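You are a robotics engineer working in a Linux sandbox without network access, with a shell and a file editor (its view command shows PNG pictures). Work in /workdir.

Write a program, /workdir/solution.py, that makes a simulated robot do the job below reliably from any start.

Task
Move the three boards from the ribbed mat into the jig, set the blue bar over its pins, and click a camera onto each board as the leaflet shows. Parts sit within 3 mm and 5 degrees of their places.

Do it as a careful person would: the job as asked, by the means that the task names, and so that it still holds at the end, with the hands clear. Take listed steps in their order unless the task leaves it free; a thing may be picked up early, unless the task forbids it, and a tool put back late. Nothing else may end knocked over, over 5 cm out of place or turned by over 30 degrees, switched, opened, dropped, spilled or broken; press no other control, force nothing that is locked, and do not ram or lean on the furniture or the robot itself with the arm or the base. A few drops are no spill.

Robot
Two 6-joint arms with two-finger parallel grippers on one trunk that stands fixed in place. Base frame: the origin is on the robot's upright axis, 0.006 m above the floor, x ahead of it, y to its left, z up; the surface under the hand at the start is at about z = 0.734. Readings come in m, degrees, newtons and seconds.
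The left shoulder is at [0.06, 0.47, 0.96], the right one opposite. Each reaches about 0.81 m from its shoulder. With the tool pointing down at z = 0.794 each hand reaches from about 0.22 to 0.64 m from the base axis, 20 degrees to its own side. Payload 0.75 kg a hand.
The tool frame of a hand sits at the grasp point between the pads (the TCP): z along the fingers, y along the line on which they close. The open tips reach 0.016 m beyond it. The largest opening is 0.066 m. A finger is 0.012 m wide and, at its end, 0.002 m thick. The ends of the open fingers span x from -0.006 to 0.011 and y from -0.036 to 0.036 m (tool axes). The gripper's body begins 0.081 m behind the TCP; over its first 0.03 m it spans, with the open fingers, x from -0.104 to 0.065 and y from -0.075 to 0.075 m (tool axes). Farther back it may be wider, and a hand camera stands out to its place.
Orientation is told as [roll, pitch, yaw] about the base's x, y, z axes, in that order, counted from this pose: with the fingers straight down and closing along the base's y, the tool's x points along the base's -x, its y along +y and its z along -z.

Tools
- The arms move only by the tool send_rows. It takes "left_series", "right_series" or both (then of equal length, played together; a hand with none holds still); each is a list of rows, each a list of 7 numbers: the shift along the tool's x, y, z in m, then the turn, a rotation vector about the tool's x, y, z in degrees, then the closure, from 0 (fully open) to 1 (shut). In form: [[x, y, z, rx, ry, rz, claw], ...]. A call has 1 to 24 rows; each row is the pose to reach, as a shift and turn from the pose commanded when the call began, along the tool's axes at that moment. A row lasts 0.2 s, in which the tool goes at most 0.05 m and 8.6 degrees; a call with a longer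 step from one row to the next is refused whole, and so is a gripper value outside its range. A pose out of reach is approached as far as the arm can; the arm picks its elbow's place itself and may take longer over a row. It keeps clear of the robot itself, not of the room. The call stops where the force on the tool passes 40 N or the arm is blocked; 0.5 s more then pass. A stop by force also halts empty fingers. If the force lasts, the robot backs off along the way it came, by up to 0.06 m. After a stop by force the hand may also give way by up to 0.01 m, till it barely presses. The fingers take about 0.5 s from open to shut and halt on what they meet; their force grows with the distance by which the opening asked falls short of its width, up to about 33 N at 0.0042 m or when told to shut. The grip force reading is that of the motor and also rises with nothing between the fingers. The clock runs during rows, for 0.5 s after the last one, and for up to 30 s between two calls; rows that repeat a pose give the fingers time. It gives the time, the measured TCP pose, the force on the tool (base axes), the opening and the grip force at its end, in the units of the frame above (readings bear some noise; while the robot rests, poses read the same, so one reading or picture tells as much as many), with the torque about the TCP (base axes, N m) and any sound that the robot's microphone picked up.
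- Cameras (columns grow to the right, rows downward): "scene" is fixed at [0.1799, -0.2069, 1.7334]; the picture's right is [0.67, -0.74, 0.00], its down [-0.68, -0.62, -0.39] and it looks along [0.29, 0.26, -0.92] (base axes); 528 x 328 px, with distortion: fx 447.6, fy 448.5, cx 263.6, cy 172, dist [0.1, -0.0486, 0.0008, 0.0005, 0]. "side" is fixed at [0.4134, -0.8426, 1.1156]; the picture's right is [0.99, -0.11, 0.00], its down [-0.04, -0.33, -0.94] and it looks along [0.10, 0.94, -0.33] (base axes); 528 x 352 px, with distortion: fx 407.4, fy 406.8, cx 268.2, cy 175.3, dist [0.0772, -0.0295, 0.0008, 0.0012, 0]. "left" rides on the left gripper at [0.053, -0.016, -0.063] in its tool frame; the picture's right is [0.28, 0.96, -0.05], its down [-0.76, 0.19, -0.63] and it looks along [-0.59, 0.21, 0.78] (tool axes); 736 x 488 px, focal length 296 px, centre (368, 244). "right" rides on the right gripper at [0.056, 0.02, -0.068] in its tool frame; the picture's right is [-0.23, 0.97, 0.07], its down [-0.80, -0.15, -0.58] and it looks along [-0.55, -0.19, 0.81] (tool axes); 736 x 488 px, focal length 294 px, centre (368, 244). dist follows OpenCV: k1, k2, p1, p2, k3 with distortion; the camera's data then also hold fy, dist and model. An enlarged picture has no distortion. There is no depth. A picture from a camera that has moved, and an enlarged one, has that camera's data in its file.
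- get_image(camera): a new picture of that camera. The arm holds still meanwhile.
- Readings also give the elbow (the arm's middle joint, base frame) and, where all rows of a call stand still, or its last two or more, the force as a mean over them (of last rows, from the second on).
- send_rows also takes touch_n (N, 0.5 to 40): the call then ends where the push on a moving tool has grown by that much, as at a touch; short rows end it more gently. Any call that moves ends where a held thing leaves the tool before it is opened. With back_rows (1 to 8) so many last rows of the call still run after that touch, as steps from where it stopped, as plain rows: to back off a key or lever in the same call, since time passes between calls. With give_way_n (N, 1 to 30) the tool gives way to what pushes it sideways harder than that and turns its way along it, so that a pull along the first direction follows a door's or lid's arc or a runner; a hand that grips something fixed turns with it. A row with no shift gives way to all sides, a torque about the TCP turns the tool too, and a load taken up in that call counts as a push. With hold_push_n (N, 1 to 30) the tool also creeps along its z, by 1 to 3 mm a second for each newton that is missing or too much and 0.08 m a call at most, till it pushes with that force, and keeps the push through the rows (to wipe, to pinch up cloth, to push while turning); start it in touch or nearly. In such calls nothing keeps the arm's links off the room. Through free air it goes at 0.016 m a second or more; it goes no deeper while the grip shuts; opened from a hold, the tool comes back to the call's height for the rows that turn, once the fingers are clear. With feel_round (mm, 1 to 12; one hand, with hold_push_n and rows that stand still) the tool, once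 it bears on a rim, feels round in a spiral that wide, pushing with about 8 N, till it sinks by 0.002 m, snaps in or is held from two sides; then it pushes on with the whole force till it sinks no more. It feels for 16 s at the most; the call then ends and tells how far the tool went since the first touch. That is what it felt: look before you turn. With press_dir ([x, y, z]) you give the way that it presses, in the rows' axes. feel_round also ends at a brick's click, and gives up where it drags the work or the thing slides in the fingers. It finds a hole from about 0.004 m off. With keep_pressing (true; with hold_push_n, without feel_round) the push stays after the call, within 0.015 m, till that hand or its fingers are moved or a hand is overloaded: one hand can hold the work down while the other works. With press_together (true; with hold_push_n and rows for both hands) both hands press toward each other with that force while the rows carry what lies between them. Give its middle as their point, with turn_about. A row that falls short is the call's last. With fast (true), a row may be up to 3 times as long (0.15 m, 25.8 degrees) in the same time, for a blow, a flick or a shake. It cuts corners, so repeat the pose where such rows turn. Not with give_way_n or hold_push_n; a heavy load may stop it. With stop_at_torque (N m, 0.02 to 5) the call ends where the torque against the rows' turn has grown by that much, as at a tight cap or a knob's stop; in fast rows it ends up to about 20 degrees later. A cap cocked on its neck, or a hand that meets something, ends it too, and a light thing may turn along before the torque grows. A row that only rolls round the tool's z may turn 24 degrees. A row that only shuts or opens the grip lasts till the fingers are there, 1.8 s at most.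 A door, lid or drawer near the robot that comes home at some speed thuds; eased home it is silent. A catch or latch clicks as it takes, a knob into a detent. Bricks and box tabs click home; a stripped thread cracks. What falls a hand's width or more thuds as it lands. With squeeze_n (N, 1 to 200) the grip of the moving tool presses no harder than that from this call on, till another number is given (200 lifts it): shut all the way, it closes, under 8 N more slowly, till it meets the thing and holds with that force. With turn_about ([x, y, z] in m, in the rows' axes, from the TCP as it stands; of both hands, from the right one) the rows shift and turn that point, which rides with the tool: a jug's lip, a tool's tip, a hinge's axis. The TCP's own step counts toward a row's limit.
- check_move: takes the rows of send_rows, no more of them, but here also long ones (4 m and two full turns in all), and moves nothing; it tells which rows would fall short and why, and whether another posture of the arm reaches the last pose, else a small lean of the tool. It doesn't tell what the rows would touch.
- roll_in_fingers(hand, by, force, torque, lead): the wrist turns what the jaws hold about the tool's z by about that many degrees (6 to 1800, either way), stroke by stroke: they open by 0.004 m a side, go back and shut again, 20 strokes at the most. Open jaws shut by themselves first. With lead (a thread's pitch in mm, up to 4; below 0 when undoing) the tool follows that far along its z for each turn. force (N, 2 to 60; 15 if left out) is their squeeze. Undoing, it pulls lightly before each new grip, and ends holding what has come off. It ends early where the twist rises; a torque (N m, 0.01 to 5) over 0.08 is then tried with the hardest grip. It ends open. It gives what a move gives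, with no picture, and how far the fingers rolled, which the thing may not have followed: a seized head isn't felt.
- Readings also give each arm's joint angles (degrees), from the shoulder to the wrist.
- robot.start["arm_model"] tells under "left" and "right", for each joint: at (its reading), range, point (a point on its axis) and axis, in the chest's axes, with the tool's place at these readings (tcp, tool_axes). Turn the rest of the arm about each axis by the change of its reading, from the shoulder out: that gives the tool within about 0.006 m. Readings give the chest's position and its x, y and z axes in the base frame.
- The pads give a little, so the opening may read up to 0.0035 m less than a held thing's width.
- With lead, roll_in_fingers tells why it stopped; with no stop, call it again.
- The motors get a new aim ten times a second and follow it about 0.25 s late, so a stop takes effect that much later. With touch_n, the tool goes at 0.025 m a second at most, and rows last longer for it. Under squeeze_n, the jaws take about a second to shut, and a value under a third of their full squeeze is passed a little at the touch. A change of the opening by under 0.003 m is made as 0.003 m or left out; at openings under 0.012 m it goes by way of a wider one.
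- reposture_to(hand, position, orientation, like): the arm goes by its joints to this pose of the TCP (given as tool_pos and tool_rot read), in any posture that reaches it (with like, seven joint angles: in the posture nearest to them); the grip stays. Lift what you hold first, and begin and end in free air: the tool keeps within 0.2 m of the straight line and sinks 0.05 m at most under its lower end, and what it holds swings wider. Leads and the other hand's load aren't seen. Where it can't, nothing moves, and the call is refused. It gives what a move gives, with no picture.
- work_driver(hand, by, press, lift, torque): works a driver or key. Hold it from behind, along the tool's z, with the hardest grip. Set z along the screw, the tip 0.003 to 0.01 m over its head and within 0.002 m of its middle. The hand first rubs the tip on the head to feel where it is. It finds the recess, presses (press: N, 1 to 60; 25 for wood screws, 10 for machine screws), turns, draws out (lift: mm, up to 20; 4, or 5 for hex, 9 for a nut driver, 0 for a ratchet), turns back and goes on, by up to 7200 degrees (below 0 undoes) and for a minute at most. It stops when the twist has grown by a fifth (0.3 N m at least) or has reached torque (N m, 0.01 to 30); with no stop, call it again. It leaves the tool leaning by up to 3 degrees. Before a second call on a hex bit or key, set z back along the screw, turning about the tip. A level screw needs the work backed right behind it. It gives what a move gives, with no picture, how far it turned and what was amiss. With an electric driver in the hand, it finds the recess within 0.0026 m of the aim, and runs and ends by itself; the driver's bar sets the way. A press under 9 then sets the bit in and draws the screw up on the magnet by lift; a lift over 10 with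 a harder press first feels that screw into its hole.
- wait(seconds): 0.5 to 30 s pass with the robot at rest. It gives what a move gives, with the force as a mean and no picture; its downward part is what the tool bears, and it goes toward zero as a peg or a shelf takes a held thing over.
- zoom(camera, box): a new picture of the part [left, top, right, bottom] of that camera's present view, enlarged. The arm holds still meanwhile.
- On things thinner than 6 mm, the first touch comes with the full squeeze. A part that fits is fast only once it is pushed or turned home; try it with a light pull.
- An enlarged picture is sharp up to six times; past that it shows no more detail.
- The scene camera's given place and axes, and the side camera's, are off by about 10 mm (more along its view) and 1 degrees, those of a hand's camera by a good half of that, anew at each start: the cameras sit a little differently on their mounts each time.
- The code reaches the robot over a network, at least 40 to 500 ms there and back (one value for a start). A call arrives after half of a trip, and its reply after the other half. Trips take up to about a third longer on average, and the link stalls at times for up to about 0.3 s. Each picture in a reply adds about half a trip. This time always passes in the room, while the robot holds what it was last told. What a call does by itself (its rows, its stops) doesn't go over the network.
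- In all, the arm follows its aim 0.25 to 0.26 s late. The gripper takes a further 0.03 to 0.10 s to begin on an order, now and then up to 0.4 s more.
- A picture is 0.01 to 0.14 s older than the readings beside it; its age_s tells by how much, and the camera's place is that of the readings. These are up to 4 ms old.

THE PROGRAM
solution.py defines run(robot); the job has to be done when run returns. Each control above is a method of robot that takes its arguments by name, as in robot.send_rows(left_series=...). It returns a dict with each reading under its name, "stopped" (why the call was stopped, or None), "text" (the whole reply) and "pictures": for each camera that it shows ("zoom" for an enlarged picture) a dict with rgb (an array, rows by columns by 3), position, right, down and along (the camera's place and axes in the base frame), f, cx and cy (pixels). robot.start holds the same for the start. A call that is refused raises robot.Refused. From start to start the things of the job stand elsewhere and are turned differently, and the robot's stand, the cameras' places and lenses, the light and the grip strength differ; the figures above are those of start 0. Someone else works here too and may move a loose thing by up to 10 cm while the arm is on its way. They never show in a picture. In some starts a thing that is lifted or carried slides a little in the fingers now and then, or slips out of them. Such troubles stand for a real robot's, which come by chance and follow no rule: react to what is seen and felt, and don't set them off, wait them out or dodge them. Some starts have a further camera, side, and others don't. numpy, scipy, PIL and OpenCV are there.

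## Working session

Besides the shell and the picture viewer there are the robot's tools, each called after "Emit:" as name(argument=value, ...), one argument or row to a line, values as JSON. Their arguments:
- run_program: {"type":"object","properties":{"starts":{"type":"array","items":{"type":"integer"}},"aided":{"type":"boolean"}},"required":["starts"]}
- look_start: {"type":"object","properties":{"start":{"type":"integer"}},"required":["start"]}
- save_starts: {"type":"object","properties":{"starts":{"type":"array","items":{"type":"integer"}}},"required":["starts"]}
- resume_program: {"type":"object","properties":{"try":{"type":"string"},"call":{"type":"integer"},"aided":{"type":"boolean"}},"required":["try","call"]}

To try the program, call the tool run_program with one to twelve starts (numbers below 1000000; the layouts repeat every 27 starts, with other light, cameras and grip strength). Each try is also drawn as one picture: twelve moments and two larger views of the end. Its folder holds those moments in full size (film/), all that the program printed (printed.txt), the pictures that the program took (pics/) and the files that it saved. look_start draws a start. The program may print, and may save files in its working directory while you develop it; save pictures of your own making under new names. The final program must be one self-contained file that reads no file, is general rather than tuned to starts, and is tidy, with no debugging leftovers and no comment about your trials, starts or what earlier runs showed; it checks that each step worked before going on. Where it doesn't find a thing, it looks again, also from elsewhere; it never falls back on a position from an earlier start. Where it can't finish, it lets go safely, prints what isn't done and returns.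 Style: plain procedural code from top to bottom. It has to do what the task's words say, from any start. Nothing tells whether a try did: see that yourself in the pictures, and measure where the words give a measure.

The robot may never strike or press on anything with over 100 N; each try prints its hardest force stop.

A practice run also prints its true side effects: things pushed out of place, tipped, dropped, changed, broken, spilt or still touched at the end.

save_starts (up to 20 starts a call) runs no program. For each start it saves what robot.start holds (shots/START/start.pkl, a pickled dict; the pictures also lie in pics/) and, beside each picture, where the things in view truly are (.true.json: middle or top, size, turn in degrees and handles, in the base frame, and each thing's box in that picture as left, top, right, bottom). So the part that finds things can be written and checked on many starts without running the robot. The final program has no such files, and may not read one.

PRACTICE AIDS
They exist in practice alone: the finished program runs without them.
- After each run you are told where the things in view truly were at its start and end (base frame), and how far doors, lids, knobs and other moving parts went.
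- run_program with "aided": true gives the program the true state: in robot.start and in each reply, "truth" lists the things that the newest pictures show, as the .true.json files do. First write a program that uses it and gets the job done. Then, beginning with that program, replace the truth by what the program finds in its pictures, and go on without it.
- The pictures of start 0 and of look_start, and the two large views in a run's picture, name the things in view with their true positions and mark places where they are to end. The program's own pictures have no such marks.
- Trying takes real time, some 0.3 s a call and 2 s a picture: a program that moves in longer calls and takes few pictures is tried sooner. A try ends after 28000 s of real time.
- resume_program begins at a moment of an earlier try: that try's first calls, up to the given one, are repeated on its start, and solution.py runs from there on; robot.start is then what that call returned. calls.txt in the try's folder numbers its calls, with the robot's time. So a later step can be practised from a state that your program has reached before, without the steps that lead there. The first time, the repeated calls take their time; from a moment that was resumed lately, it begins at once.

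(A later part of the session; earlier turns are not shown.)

View /workdir/v/a.png

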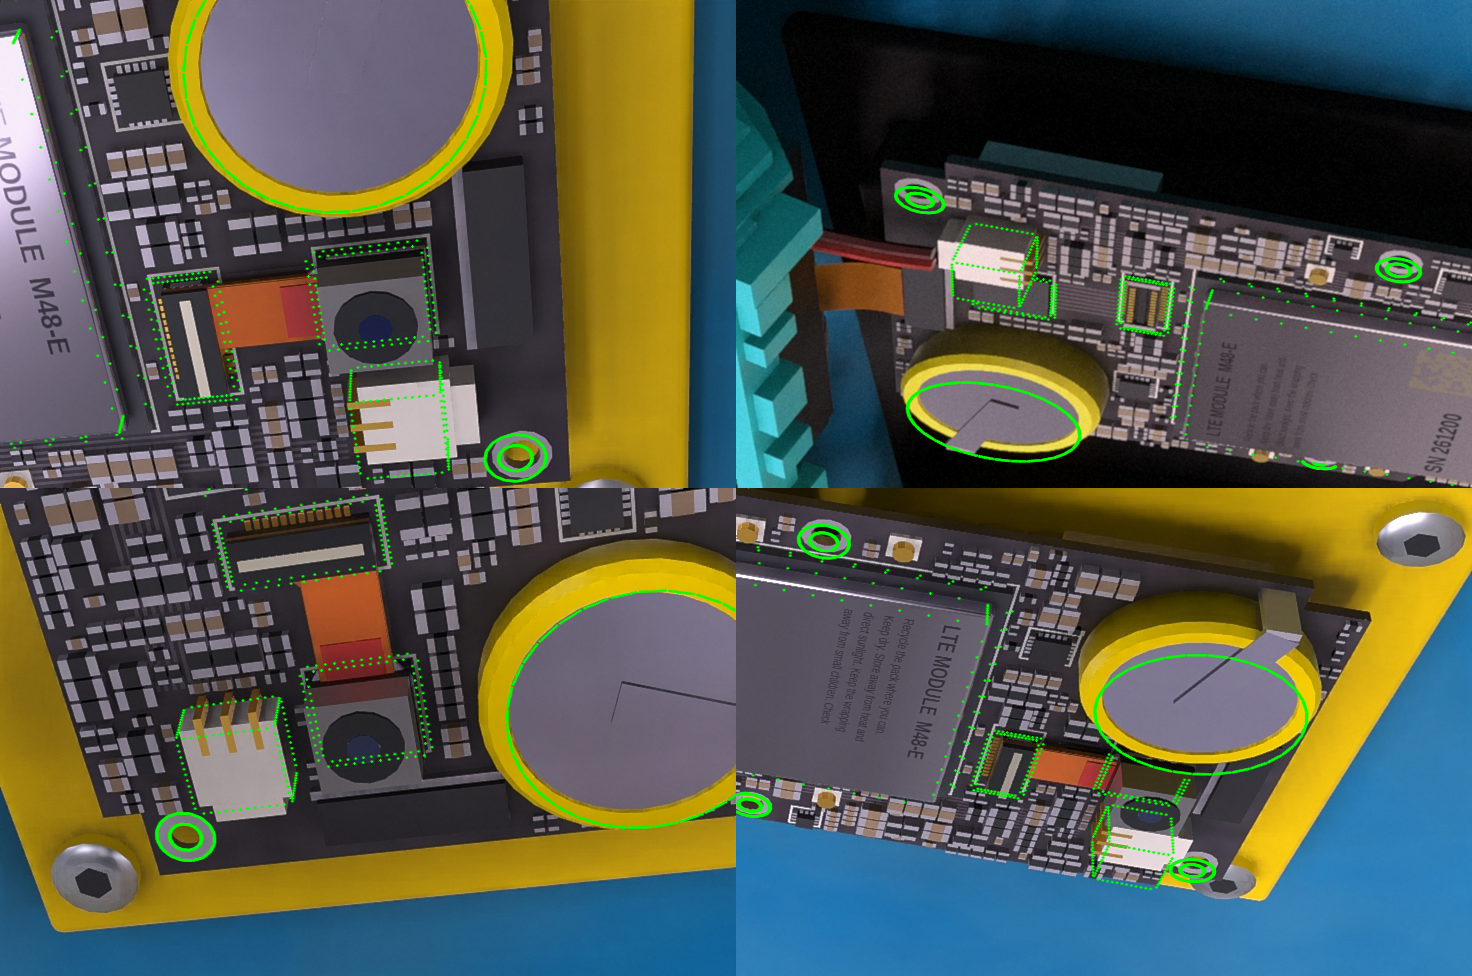

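```bash
cd /workdir && ls && cat lib.py
```

```text
__pycache__
ba.py
ba_board.py
board1.pkl
board2.pkl
boardC.pkl
boardC2.pkl
board_ref.png
fit_board.py
fit_jig.py
jig0.pkl
jig1.pkl
jigs.pkl
lib.py
mont.py
pfit.py
pics
runs
shots
sm.py
solution.py
start0
stats.py
t.py
v
import numpy as np, time
from scipy.spatial.transform import Rotation as Rot
R0=np.diag([-1.,1,-1])
def rpy(r,p,y): return Rot.from_euler('xyz',[r,p,y],degrees=True).as_matrix()@R0
def pose(R,p):
    T=np.eye(4);T[:3,:3]=R;T[:3,3]=p;return T
def rv(R): return Rot.from_matrix(R).as_rotvec()
def ex(v): return Rot.from_rotvec(v).as_matrix()
inv=np.linalg.inv
class Rig:
    def __init__(s,robot):
        s.r=robot; s.last=robot.start; s.claw={'left':0,'right':0}
        s.cmd={h:pose(R0,np.array(s.last[h+'_tool_pos'])) for h in ('left','right')}
    def read(s,h): return pose(rpy(*s.last[h+'_tool_rot']),s.last[h+'_tool_pos'])
    def rows(s,h,poses,claw=None,**kw):
        if claw is not None: s.claw[h]=claw
        for i in range(0,len(poses),24):
            rows=[]
            for T in poses[i:i+24]:
                D=inv(s.cmd[h])@T
                rows.append([*D[:3,3],*np.degrees(rv(D[:3,:3])),s.claw[h]])
            s.last=s.r.send_rows(**{h+'_series':np.array(rows).tolist()},**kw)
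            s.cmd[h]=poses[i:i+24][-1]
        return s.last
    def path(s,A,B,step=0.04,turn=7):
        w=rv(B[:3,:3]@A[:3,:3].T); d=B[:3,3]-A[:3,3]
        n=int(max(1,np.ceil(np.linalg.norm(d)/step),np.ceil(np.degrees(np.linalg.norm(w))/turn)))
        return [pose(ex(w*k/n)@A[:3,:3],A[:3,3]+d*k/n) for k in range(1,n+1)]
    def go(s,h,T,claw=None,step=0.04,hold=0,**kw):
        P=s.path(s.cmd[h],T,step); return s.rows(h,P+[P[-1]]*hold,claw,**kw)

import pickle
def campose(p): return pose(Rot.from_matrix(np.array([p['right'],p['down'],p['along']]).T).as_matrix(),p['position'])
def project(p,X):
    Y=(np.atleast_2d(X)-p['position'])@np.array([p['right'],p['down'],p['along']]).T
    return np.c_[Y[:,0]/Y[:,2]*p['f']+p['cx'],Y[:,1]/Y[:,2]*p['f']+p['cy']]
class Shots:
    def __init__(s,g):
        s.g=g; s.all=[]; s.full={h:g.r.start['pictures'][h] for h in ('left','right')}
        s.X={h:inv(g.read(h))@campose(s.full[h]) for h in ('left','right')}
    def add(s,h,p,tag,r):
        s.all.append(dict(p={k:v for k,v in p.items() if k!='rgb'},n=s.g.r._n-1,h=h,tag=tag,read={k:v for k,v in s.g.last.items() if k not in('pictures','text','truth')},cmd=s.g.cmd[h].copy(),truth=r.get('truth'),rgb=p['rgb']))
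    def pic(s,h,tag=''):
        r=s.g.r.get_image(camera=h); p=r['pictures'][h]; s.full[h]=p; s.add(h,p,tag,r); return p
    def box(s,h,box,tag=''):
        r=s.g.r.zoom(camera=h,box=[float(b) for b in box]); p=r['pictures']['zoom']; s.add(h,p,tag,r); return p
    def at(s,h,X,k,tag=''):
        C=s.g.read(h)@s.X[h]; f=s.full[h]
        Y=inv(C)@np.r_[X,1]; u=Y[0]/Y[2]*f['f']+f['cx']; v=Y[1]/Y[2]*f['f']+f['cy']
        w,hh=368/k,244/k; u=np.clip(u,w,736-w); v=np.clip(v,hh,488-hh)
        return s.box(h,[u-w,v-hh,u+w,v+hh],tag)
    def save(s): pickle.dump(s.all,open('shots.pkl','wb'))

class Kin:
    def __init__(s,m):
        k=[0,1,3,4,5,6]
        s.at=np.radians(np.array(m['at'])[k]); s.pt=np.array(m['point'])[k]+[0,0,0.96]; s.ax=np.array(m['axis'])[k]
        s.ax/=np.linalg.norm(s.ax,axis=1)[:,None]; s.lim=np.radians(np.array(m['range'])[k])
        s.T0=pose(Rot.from_matrix(np.array(m['tool_axes']).T).as_matrix(),np.array(m['tcp'])+[0,0,0.96])
    def fk(s,q,jac=False):
        T=np.eye(4); A=[];P=[]
        for i in range(6):
            A.append(T[:3,:3]@s.ax[i]); P.append(T[:3,:3]@s.pt[i]+T[:3,3])
            R=ex(s.ax[i]*(q[i]-s.at[i])); T=T@pose(R,s.pt[i]-R@s.pt[i])
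        T=T@s.T0
        if not jac: return T
        A=np.array(A);P=np.array(P)
        return T,np.vstack([np.cross(A,T[:3,3]-P).T,A.T])
    def ik(s,T,q,n=40):
        q=np.array(q,float)
        for _ in range(n):
            F,J=s.fk(q,True); e=np.r_[T[:3,3]-F[:3,3],rv(T[:3,:3]@F[:3,:3].T)]
            if np.abs(e).max()<1e-6: break
            d=np.linalg.solve(J.T@J+1e-6*np.eye(6),J.T@e); q+=d*min(1,0.3/np.abs(d).max())
        return q,np.abs(e).max()
def joints(r,h): return np.radians(np.array(r[h+'_joint angles'])[[0,1,3,4,5,6]])
def stretch(h,T):
    return np.linalg.norm(T[:3,3]-0.1997*T[:3,2]-[0.06,0.47 if h=='left' else -0.47,0.96])
def go_yaw(g,h,p,yaw,pitch=0,hold=2):
    """tool yaw (unwrapped), pitch (forward lean)"""
    if not hasattr(g,'yp'): g.yp={'left':(0,0),'right':(0,0)}
    y0,p0=g.yp[h]; a=g.cmd[h][:3,3]; p=np.array(p,float)
    n=int(max(1,np.ceil(np.linalg.norm(p-a)/0.04),np.ceil((abs(yaw-y0)+abs(pitch-p0))/7)))
    P=[pose(rpy(0,-(p0+(pitch-p0)*k/n),y0+(yaw-y0)*k/n),a+(p-a)*k/n) for k in range(1,n+1)]
    if stretch(h,P[-1])>0.6: print('FAR',h,p,yaw,pitch,stretch(h,P[-1]))
    g.yp[h]=(yaw,pitch)
    return g.rows(h,P+[P[-1]]*hold)
```

```bash
cd /workdir && cat pfit.py && cat sm.py && cat ba.py && cat stats.py && cat solution.py && ls runs runs/*
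```

```text
"""offline: fit the dimensions of a model made of convex prisms to edges in many views"""
from ba import *
from scipy.spatial import ConvexHull
from scipy import ndimage as ni
def prism(a,b):
    a=np.array(a,float);b=np.array(b,float);n=len(a)
    E=[(a[i],a[(i+1)%n]) for i in range(n)]+[(b[i],b[(i+1)%n]) for i in range(n)]+[(a[i],b[i]) for i in range(n)]
    return dict(V=np.vstack([a,b]),E=np.array(E))
def rect(x0,x1,y0,y1,z): return [[x0,y0,z],[x1,y0,z],[x1,y1,z],[x0,y1,z]]
def box(x0,x1,y0,y1,z0,z1): return prism(rect(x0,x1,y0,y1,z0),rect(x0,x1,y0,y1,z1))
def circ(x,y,z,r,n=16): 
    a=np.arange(n)*2*np.pi/n; return np.c_[x+r*np.cos(a),y+r*np.sin(a),z+0*a]
def flat(a):
    a=np.array(a,float); return dict(V=None,E=np.array([(a[i],a[(i+1)%len(a)]) for i in range(len(a))]))
def cyl(x,y,z0,z1,r0,r1):
    p=prism(circ(x,y,z0,r0),circ(x,y,z1,r1)); p['E']=p['E'][:32]; return p
def sample(parts,step,n=None):
    E=np.vstack([p['E'] for p in parts]); L=np.linalg.norm(E[:,1]-E[:,0],axis=1)
    if n is None: n=np.clip((L/step).astype(int),1,30)
    i=np.repeat(np.arange(len(E)),n); t=np.concatenate([(np.arange(k)+1)/(k+1) for k in n])
    return E[i,0]+(E[i,1]-E[i,0])*t[:,None],(E[i,1]-E[i,0])/np.maximum(L[i,None],1e-9),n
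def visible(parts,P,c,eps=0.03):
    ok=np.ones(len(P),bool); D=c-P
    for p in parts:
        if p['V'] is None: continue
        H=ConvexHull(p['V']).equations; a=P@H[:,:3].T+H[:,3]+eps; b=D@H[:,:3].T
        with np.errstate(all='ignore'): t=-a/b
        lo=np.where(b<0,t,-1e9).max(1); hi=np.where(b>0,t,1e9).min(1)
        ok&=~((np.maximum(lo,0)<np.minimum(hi,1))&~((b==0)&(a>0)).any(1))
    return ok
def proj(p,C,P):
    Y=(P-C[:3,3])@C[:3,:3]; return Y[:,:2]/Y[:,2:]*p['f']+[p['cx'],p['cy']],Y[:,2]
def search(a,C,P,Tn,reach,mask=None,thr=4):
    p=a['p']; u,z=proj(p,C,P); u2,_=proj(p,C,P+0.1*Tn); t=u2-u; t/=np.linalg.norm(t,axis=1)[:,None]+1e-12; n=np.c_[-t[:,1],t[:,0]]
    R=int(np.clip(reach*p['f']/np.median(z),2,60))+1; s=np.arange(-R,R+1)
    if 'blur' not in a: a['blur']=cv2.GaussianBlur(a['rgb'].astype(np.float32),(0,0),0.8)
    V=0
    for k in (-2,0,2):
        Q=(u[:,None]+s[None,:,None]*n[:,None]+k*t[:,None]-.5).astype(np.float32)
        V=V+cv2.remap(a['blur'],Q[...,0],Q[...,1],cv2.INTER_LINEAR,borderMode=cv2.BORDER_REPLICATE)/3
    G=np.linalg.norm(V[:,2:]-V[:,:-2],axis=2)/2; s=s[1:-1]
    pk=np.zeros_like(G); pk[:,1:-1]=G[:,1:-1]*((G[:,1:-1]>=G[:,2:])&(G[:,1:-1]>=G[:,:-2])&(G[:,1:-1]>thr))
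    k=(np.sqrt(pk)*np.exp(-(s/R)**2*1.5)).argmax(1); r=np.arange(len(P)); k=np.clip(k,1,len(s)-2)
    g0,g1,g2=G[r,k-1],G[r,k],G[r,k+1]; d=s[k]+0.5*(g0-g2)/np.minimum(g0-2*g1+g2,-1e-6)
    h,w=a['rgb'].shape[:2]
    ok=(pk[r,k]>0)&(z>0)&(u[:,0]>5)&(u[:,0]<w-5)&(u[:,1]>5)&(u[:,1]<h-5)
    if mask is not None: ok&=~mask[np.clip(u[:,1].astype(int),0,h-1),np.clip(u[:,0].astype(int),0,w-1)]
    return ok,u+d[:,None]*n,n
def fit(model,par,free,views,Cs,reaches,step=3,prior=None,camfree=True,masks=None,thr=4):
    """views: list of lists of shots"""
    for reach in reaches:
        parts=model(par); P,Tn,cnt=sample(parts,step); obs=[]
        for v,shots in enumerate(views):
            vis=np.where(visible(parts,P,Cs[v][:3,3]))[0]
            for a in shots:
                ok,m,n=search(a,Cs[v],P[vis],Tn[vis],reach,a.get('mask'),thr)
                if ok.any(): obs.append((v,a['p'],vis[ok],m[ok],n[ok]))
        fr=free if reach<=reaches[0]/1.5 or not camfree else []
        for it in range(4):
            P0=sample(model(par),step,cnt)[0]; dP=[]
            for k in fr:
                q=dict(par); q[k]+=1e-3; dP.append((sample(model(q),step,cnt)[0]-P0)/1e-3)
            N=len(fr)+6*len(views); H=np.zeros((N,N)); g=np.zeros(N); allr=[]
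            for v,p,idx,m,n in obs:
                C=Cs[v]; Y=(P0[idx]-C[:3,3])@C[:3,:3]; u=Y[:,:2]/Y[:,2:]*p['f']+[p['cx'],p['cy']]
                r=((u-m)*n).sum(1); dY=np.c_[n*p['f']/Y[:,2:],-(n*Y[:,:2]).sum(1)*p['f']/Y[:,2]**2]
                J=np.zeros((len(r),N))
                for j in range(len(fr)): J[:,j]=(dY*(dP[j][idx]@C[:3,:3])).sum(1)
                J[:,len(fr)+6*v:len(fr)+6*v+6]=np.c_[-dY,np.cross(dY,Y)]
                sc=np.maximum(0.5,reach*p['f']/Y[:,2]/4); w=1/(1+(r/sc)**2)**2/sc**2
                H+=J.T@(J*w[:,None]); g+=J.T@(w*r); allr.append(r)
            H[np.arange(len(fr)),np.arange(len(fr))]+=1
            cw=np.tile([.01]*3+[100]*3,len(views))*(1 if camfree else 1e9); H[len(fr):,len(fr):]+=np.diag(cw)
            d=-np.linalg.solve(H,g)
            for j,k in enumerate(fr): par[k]+=d[j]
            Cs=[step_(Cs[v],d[len(fr)+6*v:len(fr)+6*v+6]) for v in range(len(views))]
        print(reach,len(np.concatenate(allr)),np.median(np.abs(np.concatenate(allr))).round(2),end=' | ')
    print(); return par,Cs
step_=step
def draw(a,C,parts,st=1):
    P,Tn,_=sample(parts,st,np.full(sum(len(p['E']) for p in parts),12)); ok=visible(parts,P,C[:3,3]); u,z=proj(a['p'],C,P[ok]); im=a['rgb'].copy()
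    for x,y in u[(z>0)&(np.abs(u)<3000).all(1)]: cv2.circle(im,(int(round((x-.5)*8)),int(round((y-.5)*8))),6,(0,255,0),-1,cv2.LINE_AA,3)
    return im
def darkmask(a,t=52):
    m=cv2.GaussianBlur(a['rgb'],(0,0),2).max(2)<t
    return cv2.dilate(cv2.morphologyEx(m.astype(np.uint8),cv2.MORPH_OPEN,np.ones((25,25))),np.ones((15,15)))>0
def coarse(a,C,parts,rng,st,step=4,blur=1.5):
    P,Tn,_=sample(parts,step); vis=visible(parts,P,C[:3,3]); P,Tn=P[vis],Tn[vis]
    im=cv2.GaussianBlur(a['rgb'].astype(np.float32),(0,0),blur); gx=cv2.Sobel(im,-1,1,0)/8; gy=cv2.Sobel(im,-1,0,1)/8
    if a.get('mask') is not None: gx[a['mask']]=0; gy[a['mask']]=0
    u,z=proj(a['p'],C,P); t=proj(a['p'],C,P+.1*Tn)[0]-u; t/=np.linalg.norm(t,axis=1)[:,None]
    best=(-1,None)
    for dx in np.arange(-rng,rng+.01,st):
        for dy in np.arange(-rng,rng+.01,st):
            u,z=proj(a['p'],C,P+[dx,dy,0]); u=(u-.5).astype(np.float32)[None]
            g=-t[:,1:]*cv2.remap(gx,u,None,1)[0]+t[:,:1]*cv2.remap(gy,u,None,1)[0]
            s=np.sqrt(np.linalg.norm(g,axis=1)).sum()
            if s>best[0]: best=(s,[dx,dy,0])
    return pose(np.eye(3),-np.array(best[1]))@C
import pickle,sys,numpy as np,cv2
def load(run): return pickle.load(open(f'/workdir/runs/{run}/shots.pkl','rb'))
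def sheet(ims,out,cols=3,scale=0.75,labels=None):
    T=[]
    for k,im in enumerate(ims):
        t=cv2.resize(im,None,fx=scale,fy=scale,interpolation=cv2.INTER_AREA if scale<1 else cv2.INTER_CUBIC).copy()
        if labels: cv2.putText(t,str(labels[k]),(4,18),0,0.55,(255,255,0),2)
        T.append(t)
    h=max(t.shape[0] for t in T); w=max(t.shape[1] for t in T)
    W=np.zeros((h*((len(T)+cols-1)//cols),w*cols,3),np.uint8)
    for k,t in enumerate(T): W[k//cols*h:k//cols*h+t.shape[0],k%cols*w:k%cols*w+t.shape[1]]=t
    cv2.imwrite(out,W[...,::-1])
if __name__=='__main__':
    A=load(sys.argv[1]); idx=eval(sys.argv[5])
    sheet([A[i]['rgb'] for i in idx],sys.argv[2],int(sys.argv[3]),float(sys.argv[4]),[f"{i} {A[i]['tag']}" for i in idx])
import numpy as np,cv2
from lib import *
from sm import *
from scipy.optimize import least_squares
from scipy.sparse import lil_matrix
def ortho(a,C,xr,yr,z,res):
    """C: camera pose in the thing's frame (mm). picture: x up, y left"""
    xs=np.arange(xr[1],xr[0],-res)-res/2; ys=np.arange(yr[1],yr[0],-res)-res/2
    X=np.stack(np.broadcast_arrays(xs[:,None],ys[None,:],z),-1)
    Y=(X-C[:3,3])@C[:3,:3]; p=a['p']
    u=(Y[...,0]/Y[...,2]*p['f']+p['cx']-.5).astype(np.float32); v=(Y[...,1]/Y[...,2]*p['f']+p['cy']-.5).astype(np.float32)
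    return cv2.remap(a['rgb'],u,v,cv2.INTER_CUBIC),(u>0)&(u<735)&(v>0)&(v<487)&(Y[...,2]>0),u,v
def grid(im,xr,yr,res,step=10):
    im=im.copy()
    for x in np.arange(np.ceil(xr[0]/step)*step,xr[1],step):
        r=min(len(im)-1,int(round((xr[1]-x)/res-.5))); im[r,::4]=(0,255,0); cv2.putText(im,f'{x:g}',(0,r),0,0.4,(255,255,0),1)
    for y in np.arange(np.ceil(yr[0]/step)*step,yr[1],step):
        c=min(im.shape[1]-1,int(round((yr[1]-y)/res-.5))); im[::4,c]=(0,255,0); cv2.putText(im,f'{y:g}',(c,12),0,0.4,(255,255,0),1)
    return im
def mm(T): T=T.copy(); T[:3,3]*=1000; return T
def step(T,d): return T@pose(ex(d[3:]),d[:3])
import pickle,json,glob,numpy as np,cv2
def ray(p,uv):
    K=np.array([[p['f'],0,p['cx']],[0,p.get('fy',p['f']),p['cy']],[0,0,1]])
    n=cv2.undistortPoints(np.asarray(uv,float).reshape(-1,1,2),K,np.asarray(p.get('dist',np.zeros(5)),float)).reshape(-1,2)
    return n[:,:1]*p['right']+n[:,1:]*p['down']+p['along']
def hit(p,uv,z):
    d=ray(p,uv); return p['position']+d*((z-p['position'][2])/d[:,2:])
def proj(p,X):
    Y=(X-p['position'])@np.array([p['right'],p['down'],p['along']]).T
    K=np.array([[p['f'],0,p['cx']],[0,p.get('fy',p['f']),p['cy']],[0,0,1]])
    return cv2.projectPoints(Y.reshape(-1,1,3),np.zeros(3),np.zeros(3),K,np.asarray(p.get('dist',np.zeros(5)),float))[0].reshape(-1,2)
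def truth(i):
    seen={}
    for f in glob.glob(f'/workdir/shots/{i}/pics/*.true.json'):
        for t in json.load(open(f))['things']:
            t.pop('box',None); seen[json.dumps(t)]=t
    return list(seen.values())
if __name__=='__main__':
  tiles=[]
  for i in range(27):
    s=pickle.load(open(f'shots/{i}/start.pkl','rb')); T=truth(i)
    p=s['pictures']['scene']
    z=[t for t in T if t['name']=='hold-down bar'][0]['foot_top_z'][0]
    xs=np.arange(0.9,0.15,-0.002); ys=np.arange(0.55,-0.55,-0.002)
    X=np.stack(np.broadcast_arrays(xs[:,None],ys[None,:],z+0.01),-1).reshape(-1,3)
    uv=proj(p,X).reshape(len(xs),len(ys),2).astype(np.float32)
    im=cv2.remap(p['rgb'],uv[...,0],uv[...,1],cv2.INTER_LINEAR)
    for sy in (0.47,-0.47):
        cv2.circle(im,(int((0.55-sy)/0.002),int((0.9-0.06)/0.002)),300,(255,255,0),1)
    cv2.putText(im,str(i),(5,25),0,1,(255,0,0),2)
    tiles.append(im)
    print(i,z,list(s['pictures']),s['arm_model']['left']['point'][1],s['chest position'],s['left_tool_pos'],s['right_tool_pos'],[(t['centre'][:2],t['yaw']) for t in T if t['name']=='terminal board'])
  for k in range(3):
    W=np.vstack([np.hstack(tiles[k*9+r*3:k*9+r*3+3]) for r in range(3)])
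    cv2.imwrite(f'v/top{k}.png',W[...,::-1])
import sys,os; sys.path.insert(0,'/workdir')
from lib import *
def run(robot):
    g=Rig(robot); S=Shots(g)
    def view(h,X,yaw,back,up,pitch=0):
        d=np.array([np.cos(np.radians(yaw)),np.sin(np.radians(yaw)),0])
        go_yaw(g,h,np.array(X)-back*d+[0,0,up],yaw,pitch,hold=4)
    go_yaw(g,'left',[0.3,0.3,0.95],0)
    go_yaw(g,'right',[0.45,-0.55,0.9],0)
    Sm=np.array([0.574,-0.638,0.752])
    for yaw,back,up,pitch in [(-8,0.02,0.05,0),(-50,0.03,0.05,0),(-98,0.02,0.05,0),(-8,0.12,0.035,0),(-80,0.12,0.04,0),(30,0.06,0.05,0)]:
        view('right',Sm,yaw,back,up,pitch)
        S.pic('right','S')
        S.at('right',Sm,2,'S')
        S.at('right',Sm,5,'S')
    J=np.array([0.52,-0.225,0.75])
    go_yaw(g,'right',[0.45,-0.4,0.92],0)
    e=np.array([0.15,0.99,0]); f=np.array([0.99,-0.15,0])
    for yaw,back,up,off in [(-8,0.02,0.2,0),(-8,0.02,0.13,-0.1),(-8,0.06,0.13,0.07),(82,0.0,0.14,-0.12),(-98,0.0,0.14,0.02)]:
        view('right',J+off*e,yaw,back,up)
        S.pic('right','J')
        for box in ([0,0,294,195],[221,0,515,195],[442,0,736,195],[221,160,515,355]): S.box('right',box,'J')
    Pn=np.array([0.456,-0.36,0.768])
    for yaw,back,up in [(-8,0.14,0.035),(40,0.13,0.04),(82,0.12,0.035)]:
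        view('right',Pn,yaw,back,up)
        S.pic('right','P'); S.at('right',Pn,3,'P'); S.at('right',Pn,5,'P')
    go_yaw(g,'right',[0.3,-0.35,0.9],0)
    Bar=np.array([0.243,-0.226,0.747]); d=np.array([0.292,0.956,0])
    for X,yaw,back,up in [(Bar,-17,-0.03,0.2),(Bar-0.14*d,-17,0,0.06),(Bar-0.14*d,73,0.1,0.03),(Bar-0.14*d,120,0.1,0.03)]:
        view('right',X,yaw,back,up)
        S.pic('right','R')
        S.at('right',X,4,'R')
    S.save()
runs:
003_start0
004_start0
005_start10
006_start10
007_start10
008_start10

runs/003_start0:
calls.txt
film
film.png
pics
printed.txt
solution.py

runs/004_start0:
calls.txt
film
film.png
pics
printed.txt
solution.py

runs/005_start10:
calls.txt
film
film.png
pics
printed.txt
solution.py

runs/006_start10:
calls.txt
film
film.png
pics
printed.txt
shots.pkl
solution.py

runs/007_start10:
calls.txt
film
film.png
pics
printed.txt
shots.pkl
solution.py

runs/008_start10:
calls.txt
film
film.png
pics
printed.txt
shots.pkl
solution.py
```

View /workdir/start0/pics/000_scene.png

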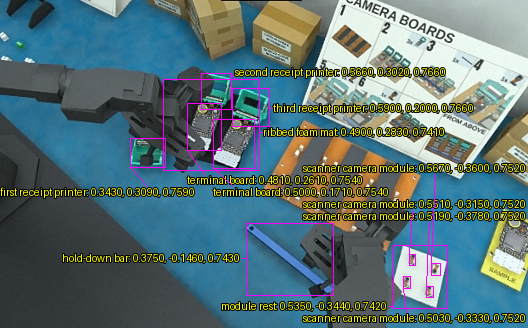

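```bash
cd /workdir && cat fit_jig.py fit_board.py t.py; ls v; cat shots/10/pics/000_scene.true.json | head -c 3500
```

```text
from pfit import *
A=load('008_start10'); B=load('007_start10')
views=[A[i:i+5] for i in (18,23,28,33,38)]+[A[i:i+3] for i in (43,46,49)]+[B[i:i+4] for i in (54,58,62,66,70,74)]
for v in views:
    for a in v: a['mask']=darkmask(a)
J=pose(ex([0,0,np.radians(-8.6)]),[557,-230,746.])
Cs=[inv(J)@mm(campose(v[0]['p'])) for v in views]
par=dict(L=107,W=158,T=8,pitch=94,pw=22,p0=-89.5,p1=102,ph=10,
  si=31.5,so=36,sc=33.5,h=23,hc=18,a0=-69.5,a1=-58.5,b0=2,b1=15,
  f0=25.5,f1=30,fc=27.5,fy0=27,fy1=35,n0=-97,n1=-92.5,nc=-94.5,ny0=16,ny1=26,
  px=-79,py=143,r0=8,z0=24,r1=3.5,z1=46,z2=53,r2=1.5)
def base(q):
    P=[box(-q['L'],q['L'],-q['W'],q['W'],-q['T'],0)]
    for s in (-1,0,1): P.append(box(q['p0'],q['p1'],s*q['pitch']-q['pw'],s*q['pitch']+q['pw'],0,q['ph']))
    return P
def full(q):
    P=base(q)
    prof=lambda i,o,c:[(i,0),(i,q['hc']),(c,q['h']),(o,q['h']),(o,0)]
    for s in (-1,0,1):
        y=s*q['pitch']
        for m in (-1,1):
            for x0,x1 in ((q['a0'],q['a1']),(q['b0'],q['b1'])):
                P.append(prism(*[[(x,y+m*a,z) for a,z in prof(q['si'],q['so'],q['sc'])] for x in (x0,x1)]))
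            P.append(prism(*[[(a,y+m*yy,z) for a,z in prof(q['f0'],q['f1'],q['fc'])] for yy in (q['fy0'],q['fy1'])]))
            P.append(prism(*[[(a,y+m*yy,z) for a,z in prof(q['n1'],q['n0'],q['nc'])] for yy in (q['ny0'],q['ny1'])]))
    for m in (-1,1):
        P+=[cyl(q['px'],m*q['py'],0,q['z0'],q['r0'],q['r0']),cyl(q['px'],m*q['py'],q['z0'],q['z1'],q['r1'],q['r1']),cyl(q['px'],m*q['py'],q['z1'],q['z2'],q['r1'],q['r2'])]
    return P
if __name__=='__main__':
  Cs=[coarse(v[0],C,base(par),24,2,blur=2) for v,C in zip(views,Cs)]
  par,Cs=fit(base,par,['L','W','T','pw','p0','p1','ph'],views,Cs,[6,6,6,4,4,2,2,1,1],step=5,thr=10)
  print({k:round(float(v),2) for k,v in par.items()})
  pickle.dump((par,Cs),open('jig0.pkl','wb'))
  sheet([draw(views[v][k],Cs[v],full(par)) for v,k in [(1,2),(3,2),(5,1),(6,1),(7,1),(13,2)]],'v/a.png',2,1)
  for v,C in zip(views,Cs): D=(J@C)@inv(mm(campose(v[0]['p']))); print(np.round((J@C)[:3,3]-v[0]['p']['position']*1000,1),np.round(np.degrees(rv(D[:3,:3])),1))
from pfit import *
A=load('007_start10'); B=load('008_start10')
par=dict(gx=-22.5,gy=0.5,gr=1.75,ro=2.6,ri=1.3,dr=0.95,dz=0.3,
 r0x=57.1,r0y=-23.2,r1x=5.3,r1y=26.8,r2x=2.3,r2y=-26.6,r3x=-25.2,r3y=25.3,r4x=-25.6,r4y=-24.1,
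 kx=-33.2,kp=7.65,k0=22,k1=7.7,k2=-7,k3=-21.3,
 s0=-18.2,s1=25.8,s2=-17.3,s3=23.8,lw=0.17,c0=28,c1=33.9,c2=-14,c3=-1.5,q0=41.8,q1=51.2,q2=-9.8,q3=-0.4,
 cx=46.7,cy=16.9,cr=12.3,cz=5.5,ci=10.2,
 j0=44,j1=51.8,j2=-20.5,j3=-12.2,jz=4.8,t0=-16,t1=23.5,t2=-15,t3=21.7,tz=2.4)
def frame(x0,x1,y0,y1,w): return [flat(rect(x0-w,x1+w,y0-w,y1+w,0)),flat(rect(x0+w,x1-w,y0+w,y1-w,0))]
def board(q):
    P=[flat(circ(q['gx'],q['gy']+5*(i-3.5),0,q['gr'])) for i in range(8)]
    for i in range(5): P+=[flat(circ(q[f'r{i}x'],q[f'r{i}y'],0,q[r])) for r in ('ro','ri')]
    P+=[flat(circ(q['kx']-i*q['kp'],q[f'k{j}'],q['dz'],q['dr'],8)) for i in range(4) for j in range(4)]
    P+=frame(q['s0'],q['s1'],q['s2'],q['s3'],q['lw'])+frame(q['c0'],q['c1'],q['c2'],q['c3'],q['lw'])+frame(q['q0'],q['q1'],q['q2'],q['q3'],q['lw'])
    P+=[prism(circ(q['cx'],q['cy'],0,q['cr']-.3,32),circ(q['cx'],q['cy'],q['cz']-.3,q['cr']-.3,32)),flat(circ(q['cx'],q['cy'],q['cz'],q['ci'],32))]; P[-2]['E']=P[-2]['E'][:0]
    P+=[box(q['j0'],q['j1'],q['j2'],q['j3'],0,q['jz']),box(q['t0'],q['t1'],q['t2'],q['t3'],0,q['tz'])]
    return P
if __name__=='__main__':
  views=[A[5*v:5*v+5] for v in range(6)]; Cs=pickle.load(open('boardC2.pkl','rb'))
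  for v in views:
    for a in v: a['mask']=darkmask(a,40)
  free=[k for k in par if k not in('gx','gy')]
  par,Cs=fit(board,par,free,[v[1:] for v in views],Cs,[1,.6,.6,.5,.4,.4,.3,.3,.25,.25],step=.7,thr=4)
  print({k:round(float(v),2) for k,v in par.items()})
  # sample
  sv=[B[3*v:3*v+3] for v in range(6)]
  S=pose(ex([0,0,np.radians(-10)]),[530,-626,751.]); Ss=[]
  sift=cv2.SIFT_create(contrastThreshold=0.02); xr,yr,res=(-65,65),(-35,35),0.12
  ref=None
  for i in range(20,25):
    im,ok,_,_=ortho(A[i],Cs[4],xr,yr,0,res)
    if ref is None: ref=im
    ref[ok]=im[ok]
  cv2.imwrite('board_ref.png',ref[...,::-1])
  k0,d0=sift.detectAndCompute(cv2.cvtColor(ref,cv2.COLOR_RGB2GRAY),None)
  for v in sv:
    C=inv(S)@mm(campose(v[0]['p'])); X=[];N=[]
    for a in v[1:]:
        xr2,yr2=(-65,85),(-60,60)
        im,ok,u,w=ortho(a,C,xr2,yr2,0,res); k,d=sift.detectAndCompute(cv2.cvtColor(im,cv2.COLOR_RGB2GRAY),ok.astype(np.uint8))
        for m in cv2.BFMatcher().knnMatch(d,d0,k=2):
            if m[0].distance<0.8*m[1].distance:
                x,y=k[m[0].queryIdx].pt; Y=(np.array([xr2[1]-(y+.5)*res,yr2[1]-(x+.5)*res,0])-C[:3,3])@C[:3,:3]; N.append(Y[:2]/Y[2])
                x,y=k0[m[0].trainIdx].pt; X.append([xr[1]-(y+.5)*res,yr[1]-(x+.5)*res,0])
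    ok,r,t,inl=cv2.solvePnPRansac(np.array(X),np.array(N),np.eye(3),None,reprojectionError=0.002,iterationsCount=3000,flags=cv2.SOLVEPNP_IPPE)
    r,t=cv2.solvePnPRefineLM(np.array(X)[inl[:,0]],np.array(N)[inl[:,0]],np.eye(3),None,r,t)
    print(len(X),len(inl)); Ss.append(inv(pose(ex(r.ravel()),t.ravel())))
  par,Call=fit(board,par,free,[v[1:] for v in views+sv],Cs+Ss,[.6,.4,.4,.3,.3,.25,.25],step=.7,thr=4)
  print({k:round(float(v),2) for k,v in par.items()})
  pickle.dump((par,Call),open('board1.pkl','wb'))
  sheet([draw(a,Call[v],board(par)) for v,a in [(4,A[24]),(2,A[14]),(6,B[2]),(10,B[14])]],'v/a.png',2,1)
from fit_board import *
par,Call=pickle.load(open('board1.pkl','rb'))
views=[A[5*v:5*v+5] for v in range(6)]; sv=[B[3*v:3*v+3] for v in range(6)]
ref=cv2.imread('board_ref.png')[...,::-1].copy(); xr,yr,res=(-65,65),(-35,35),0.12
def hp(im):
    g=im.mean(2).astype(np.float32); g=np.log(g+20); return cv2.GaussianBlur(g,(0,0),1.2)-cv2.GaussianBlur(g,(0,0),8)
R=hp(ref)
def patches(shots,C,rad):
    X=[];N=[]
    for a in shots:
        im,ok,u,w=ortho(a,C,xr,yr,0,res); I=hp(im)
        for x in np.arange(-26,58,5.):
            for y in np.arange(-26,27,5.):
                if (-20<x<28 and -19<y<26) or np.hypot(x-47,y-17)<17 or (26<x and -23<y<3 and not(x<40 and y<-17)): continue
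                r,c=int((xr[1]-x)/res),int((yr[1]-y)/res); h=25
                if min(r,c)<h+rad or c+h+rad>=I.shape[1] or not ok[r-h-rad:r+h+rad,c-h-rad:c+h+rad].all(): continue
                m=cv2.matchTemplate(I[r-h-rad:r+h+rad,c-h-rad:c+h+rad],R[r-h:r+h,c-h:c+h],cv2.TM_CCOEFF_NORMED); i,j=np.unravel_index(m.argmax(),m.shape)
                if m.max()<0.55 or min(i,j)==0 or max(i,j)==2*rad: continue
                di=.5*(m[i-1,j]-m[i+1,j])/(m[i-1,j]-2*m[i,j]+m[i+1,j]); dj=.5*(m[i,j-1]-m[i,j+1])/(m[i,j-1]-2*m[i,j]+m[i,j+1])
                p=np.array([xr[1]-r*res,yr[1]-c*res,0]); X.append(p); Y=(p-[(i+di-rad)*res,(j+dj-rad)*res,0]-C[:3,3])@C[:3,:3]; N.append(Y[:2]/Y[2])
    X,N=np.array(X),np.array(N)
    def f(d):
        K=step(C,d*[1,1,1,.01,.01,.01]); Y=(X-K[:3,3])@K[:3,:3]; return np.r_[((Y[:,:2]/Y[:,2:]-N)*Y[:,2:]).ravel()/.1,d*.01]
    r=least_squares(f,np.zeros(6),loss='cauchy'); print(len(X),np.median(abs(r.fun)).round(2),end='; ')
    return step(C,r.x*[1,1,1,.01,.01,.01])
S0=mm(campose(B[15]['p']))@inv(Call[11]); print(S0)
for v,shots in enumerate(views+sv):
    C=Call[v]
    if v>=6:
        C=inv(S0)@mm(campose(shots[0]['p']))
        im,ok,_,_=ortho(shots[1],C,(-95,95),(-65,65),0,res*2); m=cv2.matchTemplate(hp(im)*ok,hp(cv2.resize(ref,None,fx=.5,fy=.5,interpolation=cv2.INTER_AREA))[:330],cv2.TM_CCORR)
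        i,j=np.unravel_index(m.argmax(),m.shape); C=pose(np.eye(3),[(i*2*res-30),(j*2*res-30),0])@C
    for rad in (20,8,4): C=patches(shots[1:],C,rad)
    Call[v]=C; print()
free=[k for k in par if k not in('gx','gy')]
par,Call=fit(board,par,free,[v[1:] for v in views+sv],Call,[.5,.33,.3,.3,.25,.25],step=.7,thr=4)
print({k:round(float(v),2) for k,v in par.items()})
pickle.dump((par,Call),open('board2.pkl','wb'))
sheet([draw(a,Call[v],board(par)) for v,a in [(8,B[8]),(2,A[14]),(6,B[2]),(10,B[14])]],'v/a.png',2,1)
a.png
b.png
c.png
scenes0.png
scenes1.png
scenes2.png
top0.png
top1.png
top2.png
{"time_s": 0.0, "things": [{"name": "terminal board", "centre": [0.471, 0.2, 0.758], "size": [0.061, 0.122, 0.011], "yaw": 89.0, "tilt": 0, "foot_top_z": [0.752, 0.763], "box": [332, 235, 382, 292]}, {"name": "terminal board", "centre": [0.457, 0.1, 0.758], "size": [0.061, 0.122, 0.011], "yaw": 87.0, "tilt": 0, "foot_top_z": [0.752, 0.763], "box": [299, 204, 351, 261]}, {"name": "terminal board", "centre": [0.474, -0.005, 0.758], "size": [0.061, 0.122, 0.011], "yaw": 106.0, "tilt": 0, "foot_top_z": [0.752, 0.763], "box": [264, 183, 305, 240]}, {"name": "hold-down bar", "centre": [0.243, -0.226, 0.747], "size": [0.304, 0.016, 0.017], "yaw": -107.0, "tilt": 0, "foot_top_z": [0.738, 0.755], "box": [228, 27, 308, 131]}, {"name": "scanner camera module", "centre": [0.499, -0.463, 0.755], "size": [0.012, 0.022, 0.005], "yaw": -61.0, "tilt": 0, "foot_top_z": [0.753, 0.758], "box": [120, 101, 125, 110]}, {"name": "scanner camera module", "centre": [0.519, -0.505, 0.755], "size": [0.012, 0.022, 0.005], "yaw": -63.0, "tilt": 0, "foot_top_z": [0.753, 0.758], "box": [101, 96, 107, 106]}, {"name": "scanner camera module", "centre": [0.546, -0.438, 0.755], "size": [0.012, 0.022, 0.005], "yaw": 112.0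, "tilt": 0, "foot_top_z": [0.753, 0.758], "box": [116, 122, 122, 132]}, {"name": "scanner camera module", "centre": [0.562, -0.485, 0.755], "size": [0.012, 0.022, 0.005], "yaw": 118.0, "tilt": 0, "foot_top_z": [0.753, 0.758], "box": [96, 116, 101, 125]}, {"name": "third receipt printer", "centre": [0.382, -0.03, 0.762], "moves": "turns", "axis": [-0.27, 0.96, 0.0], "pivot": [0.415, -0.022, 0.758], "now": -12.9, "shut_open": [0.0, 40.0], "box": [280, 151, 320, 192]}, {"name": "second receipt printer", "centre": [0.361, 0.106, 0.762], "moves": "turns", "axis": [0.05, 1.0, 0.0], "pivot": [0.395, 0.103, 0.758], "now": -12.9, "shut_open": [0.0, 40.0], "box": [332, 181, 375, 220]}, {"name": "first receipt printer", "centre": [0.375, 0.203, 0.762], "moves": "turns", "axis": [0.02, 1.0, 0.0], "pivot": [0.409, 0.201, 0.758], "now": -12.9, "shut_open": [0.0, 40.0], "box": [363, 207, 407, 250]}, {"name": "ribbed foam mat", "centre": [0.501, 0.104, 0.745], "size": [0.256, 0.204, 0.014], "yaw": -86.0, "tilt": 0, "foot_top_z": [0.738, 0.752], "box": [247, 183, 381, 315]}, {"name": "module rest", "centre": [0.532, -0.472, 0.746], "size": [0.096, 0.104, 0.015], "yaw": -65.0, "tilt": 0, "foot_top_z": [0.738, 0.753], "box": [87, 90, 137, 139]}]}
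```

```bash
cd /workdir && python3 sm.py 007_start10 v/a.png 4 0.55 "list(range(30,44))" && python3 sm.py 008_start10 v/b.png 4 0.55 "[1,2,4,5,7,8,10,11,13,14,16,17]"
```

```text
(no output)
```

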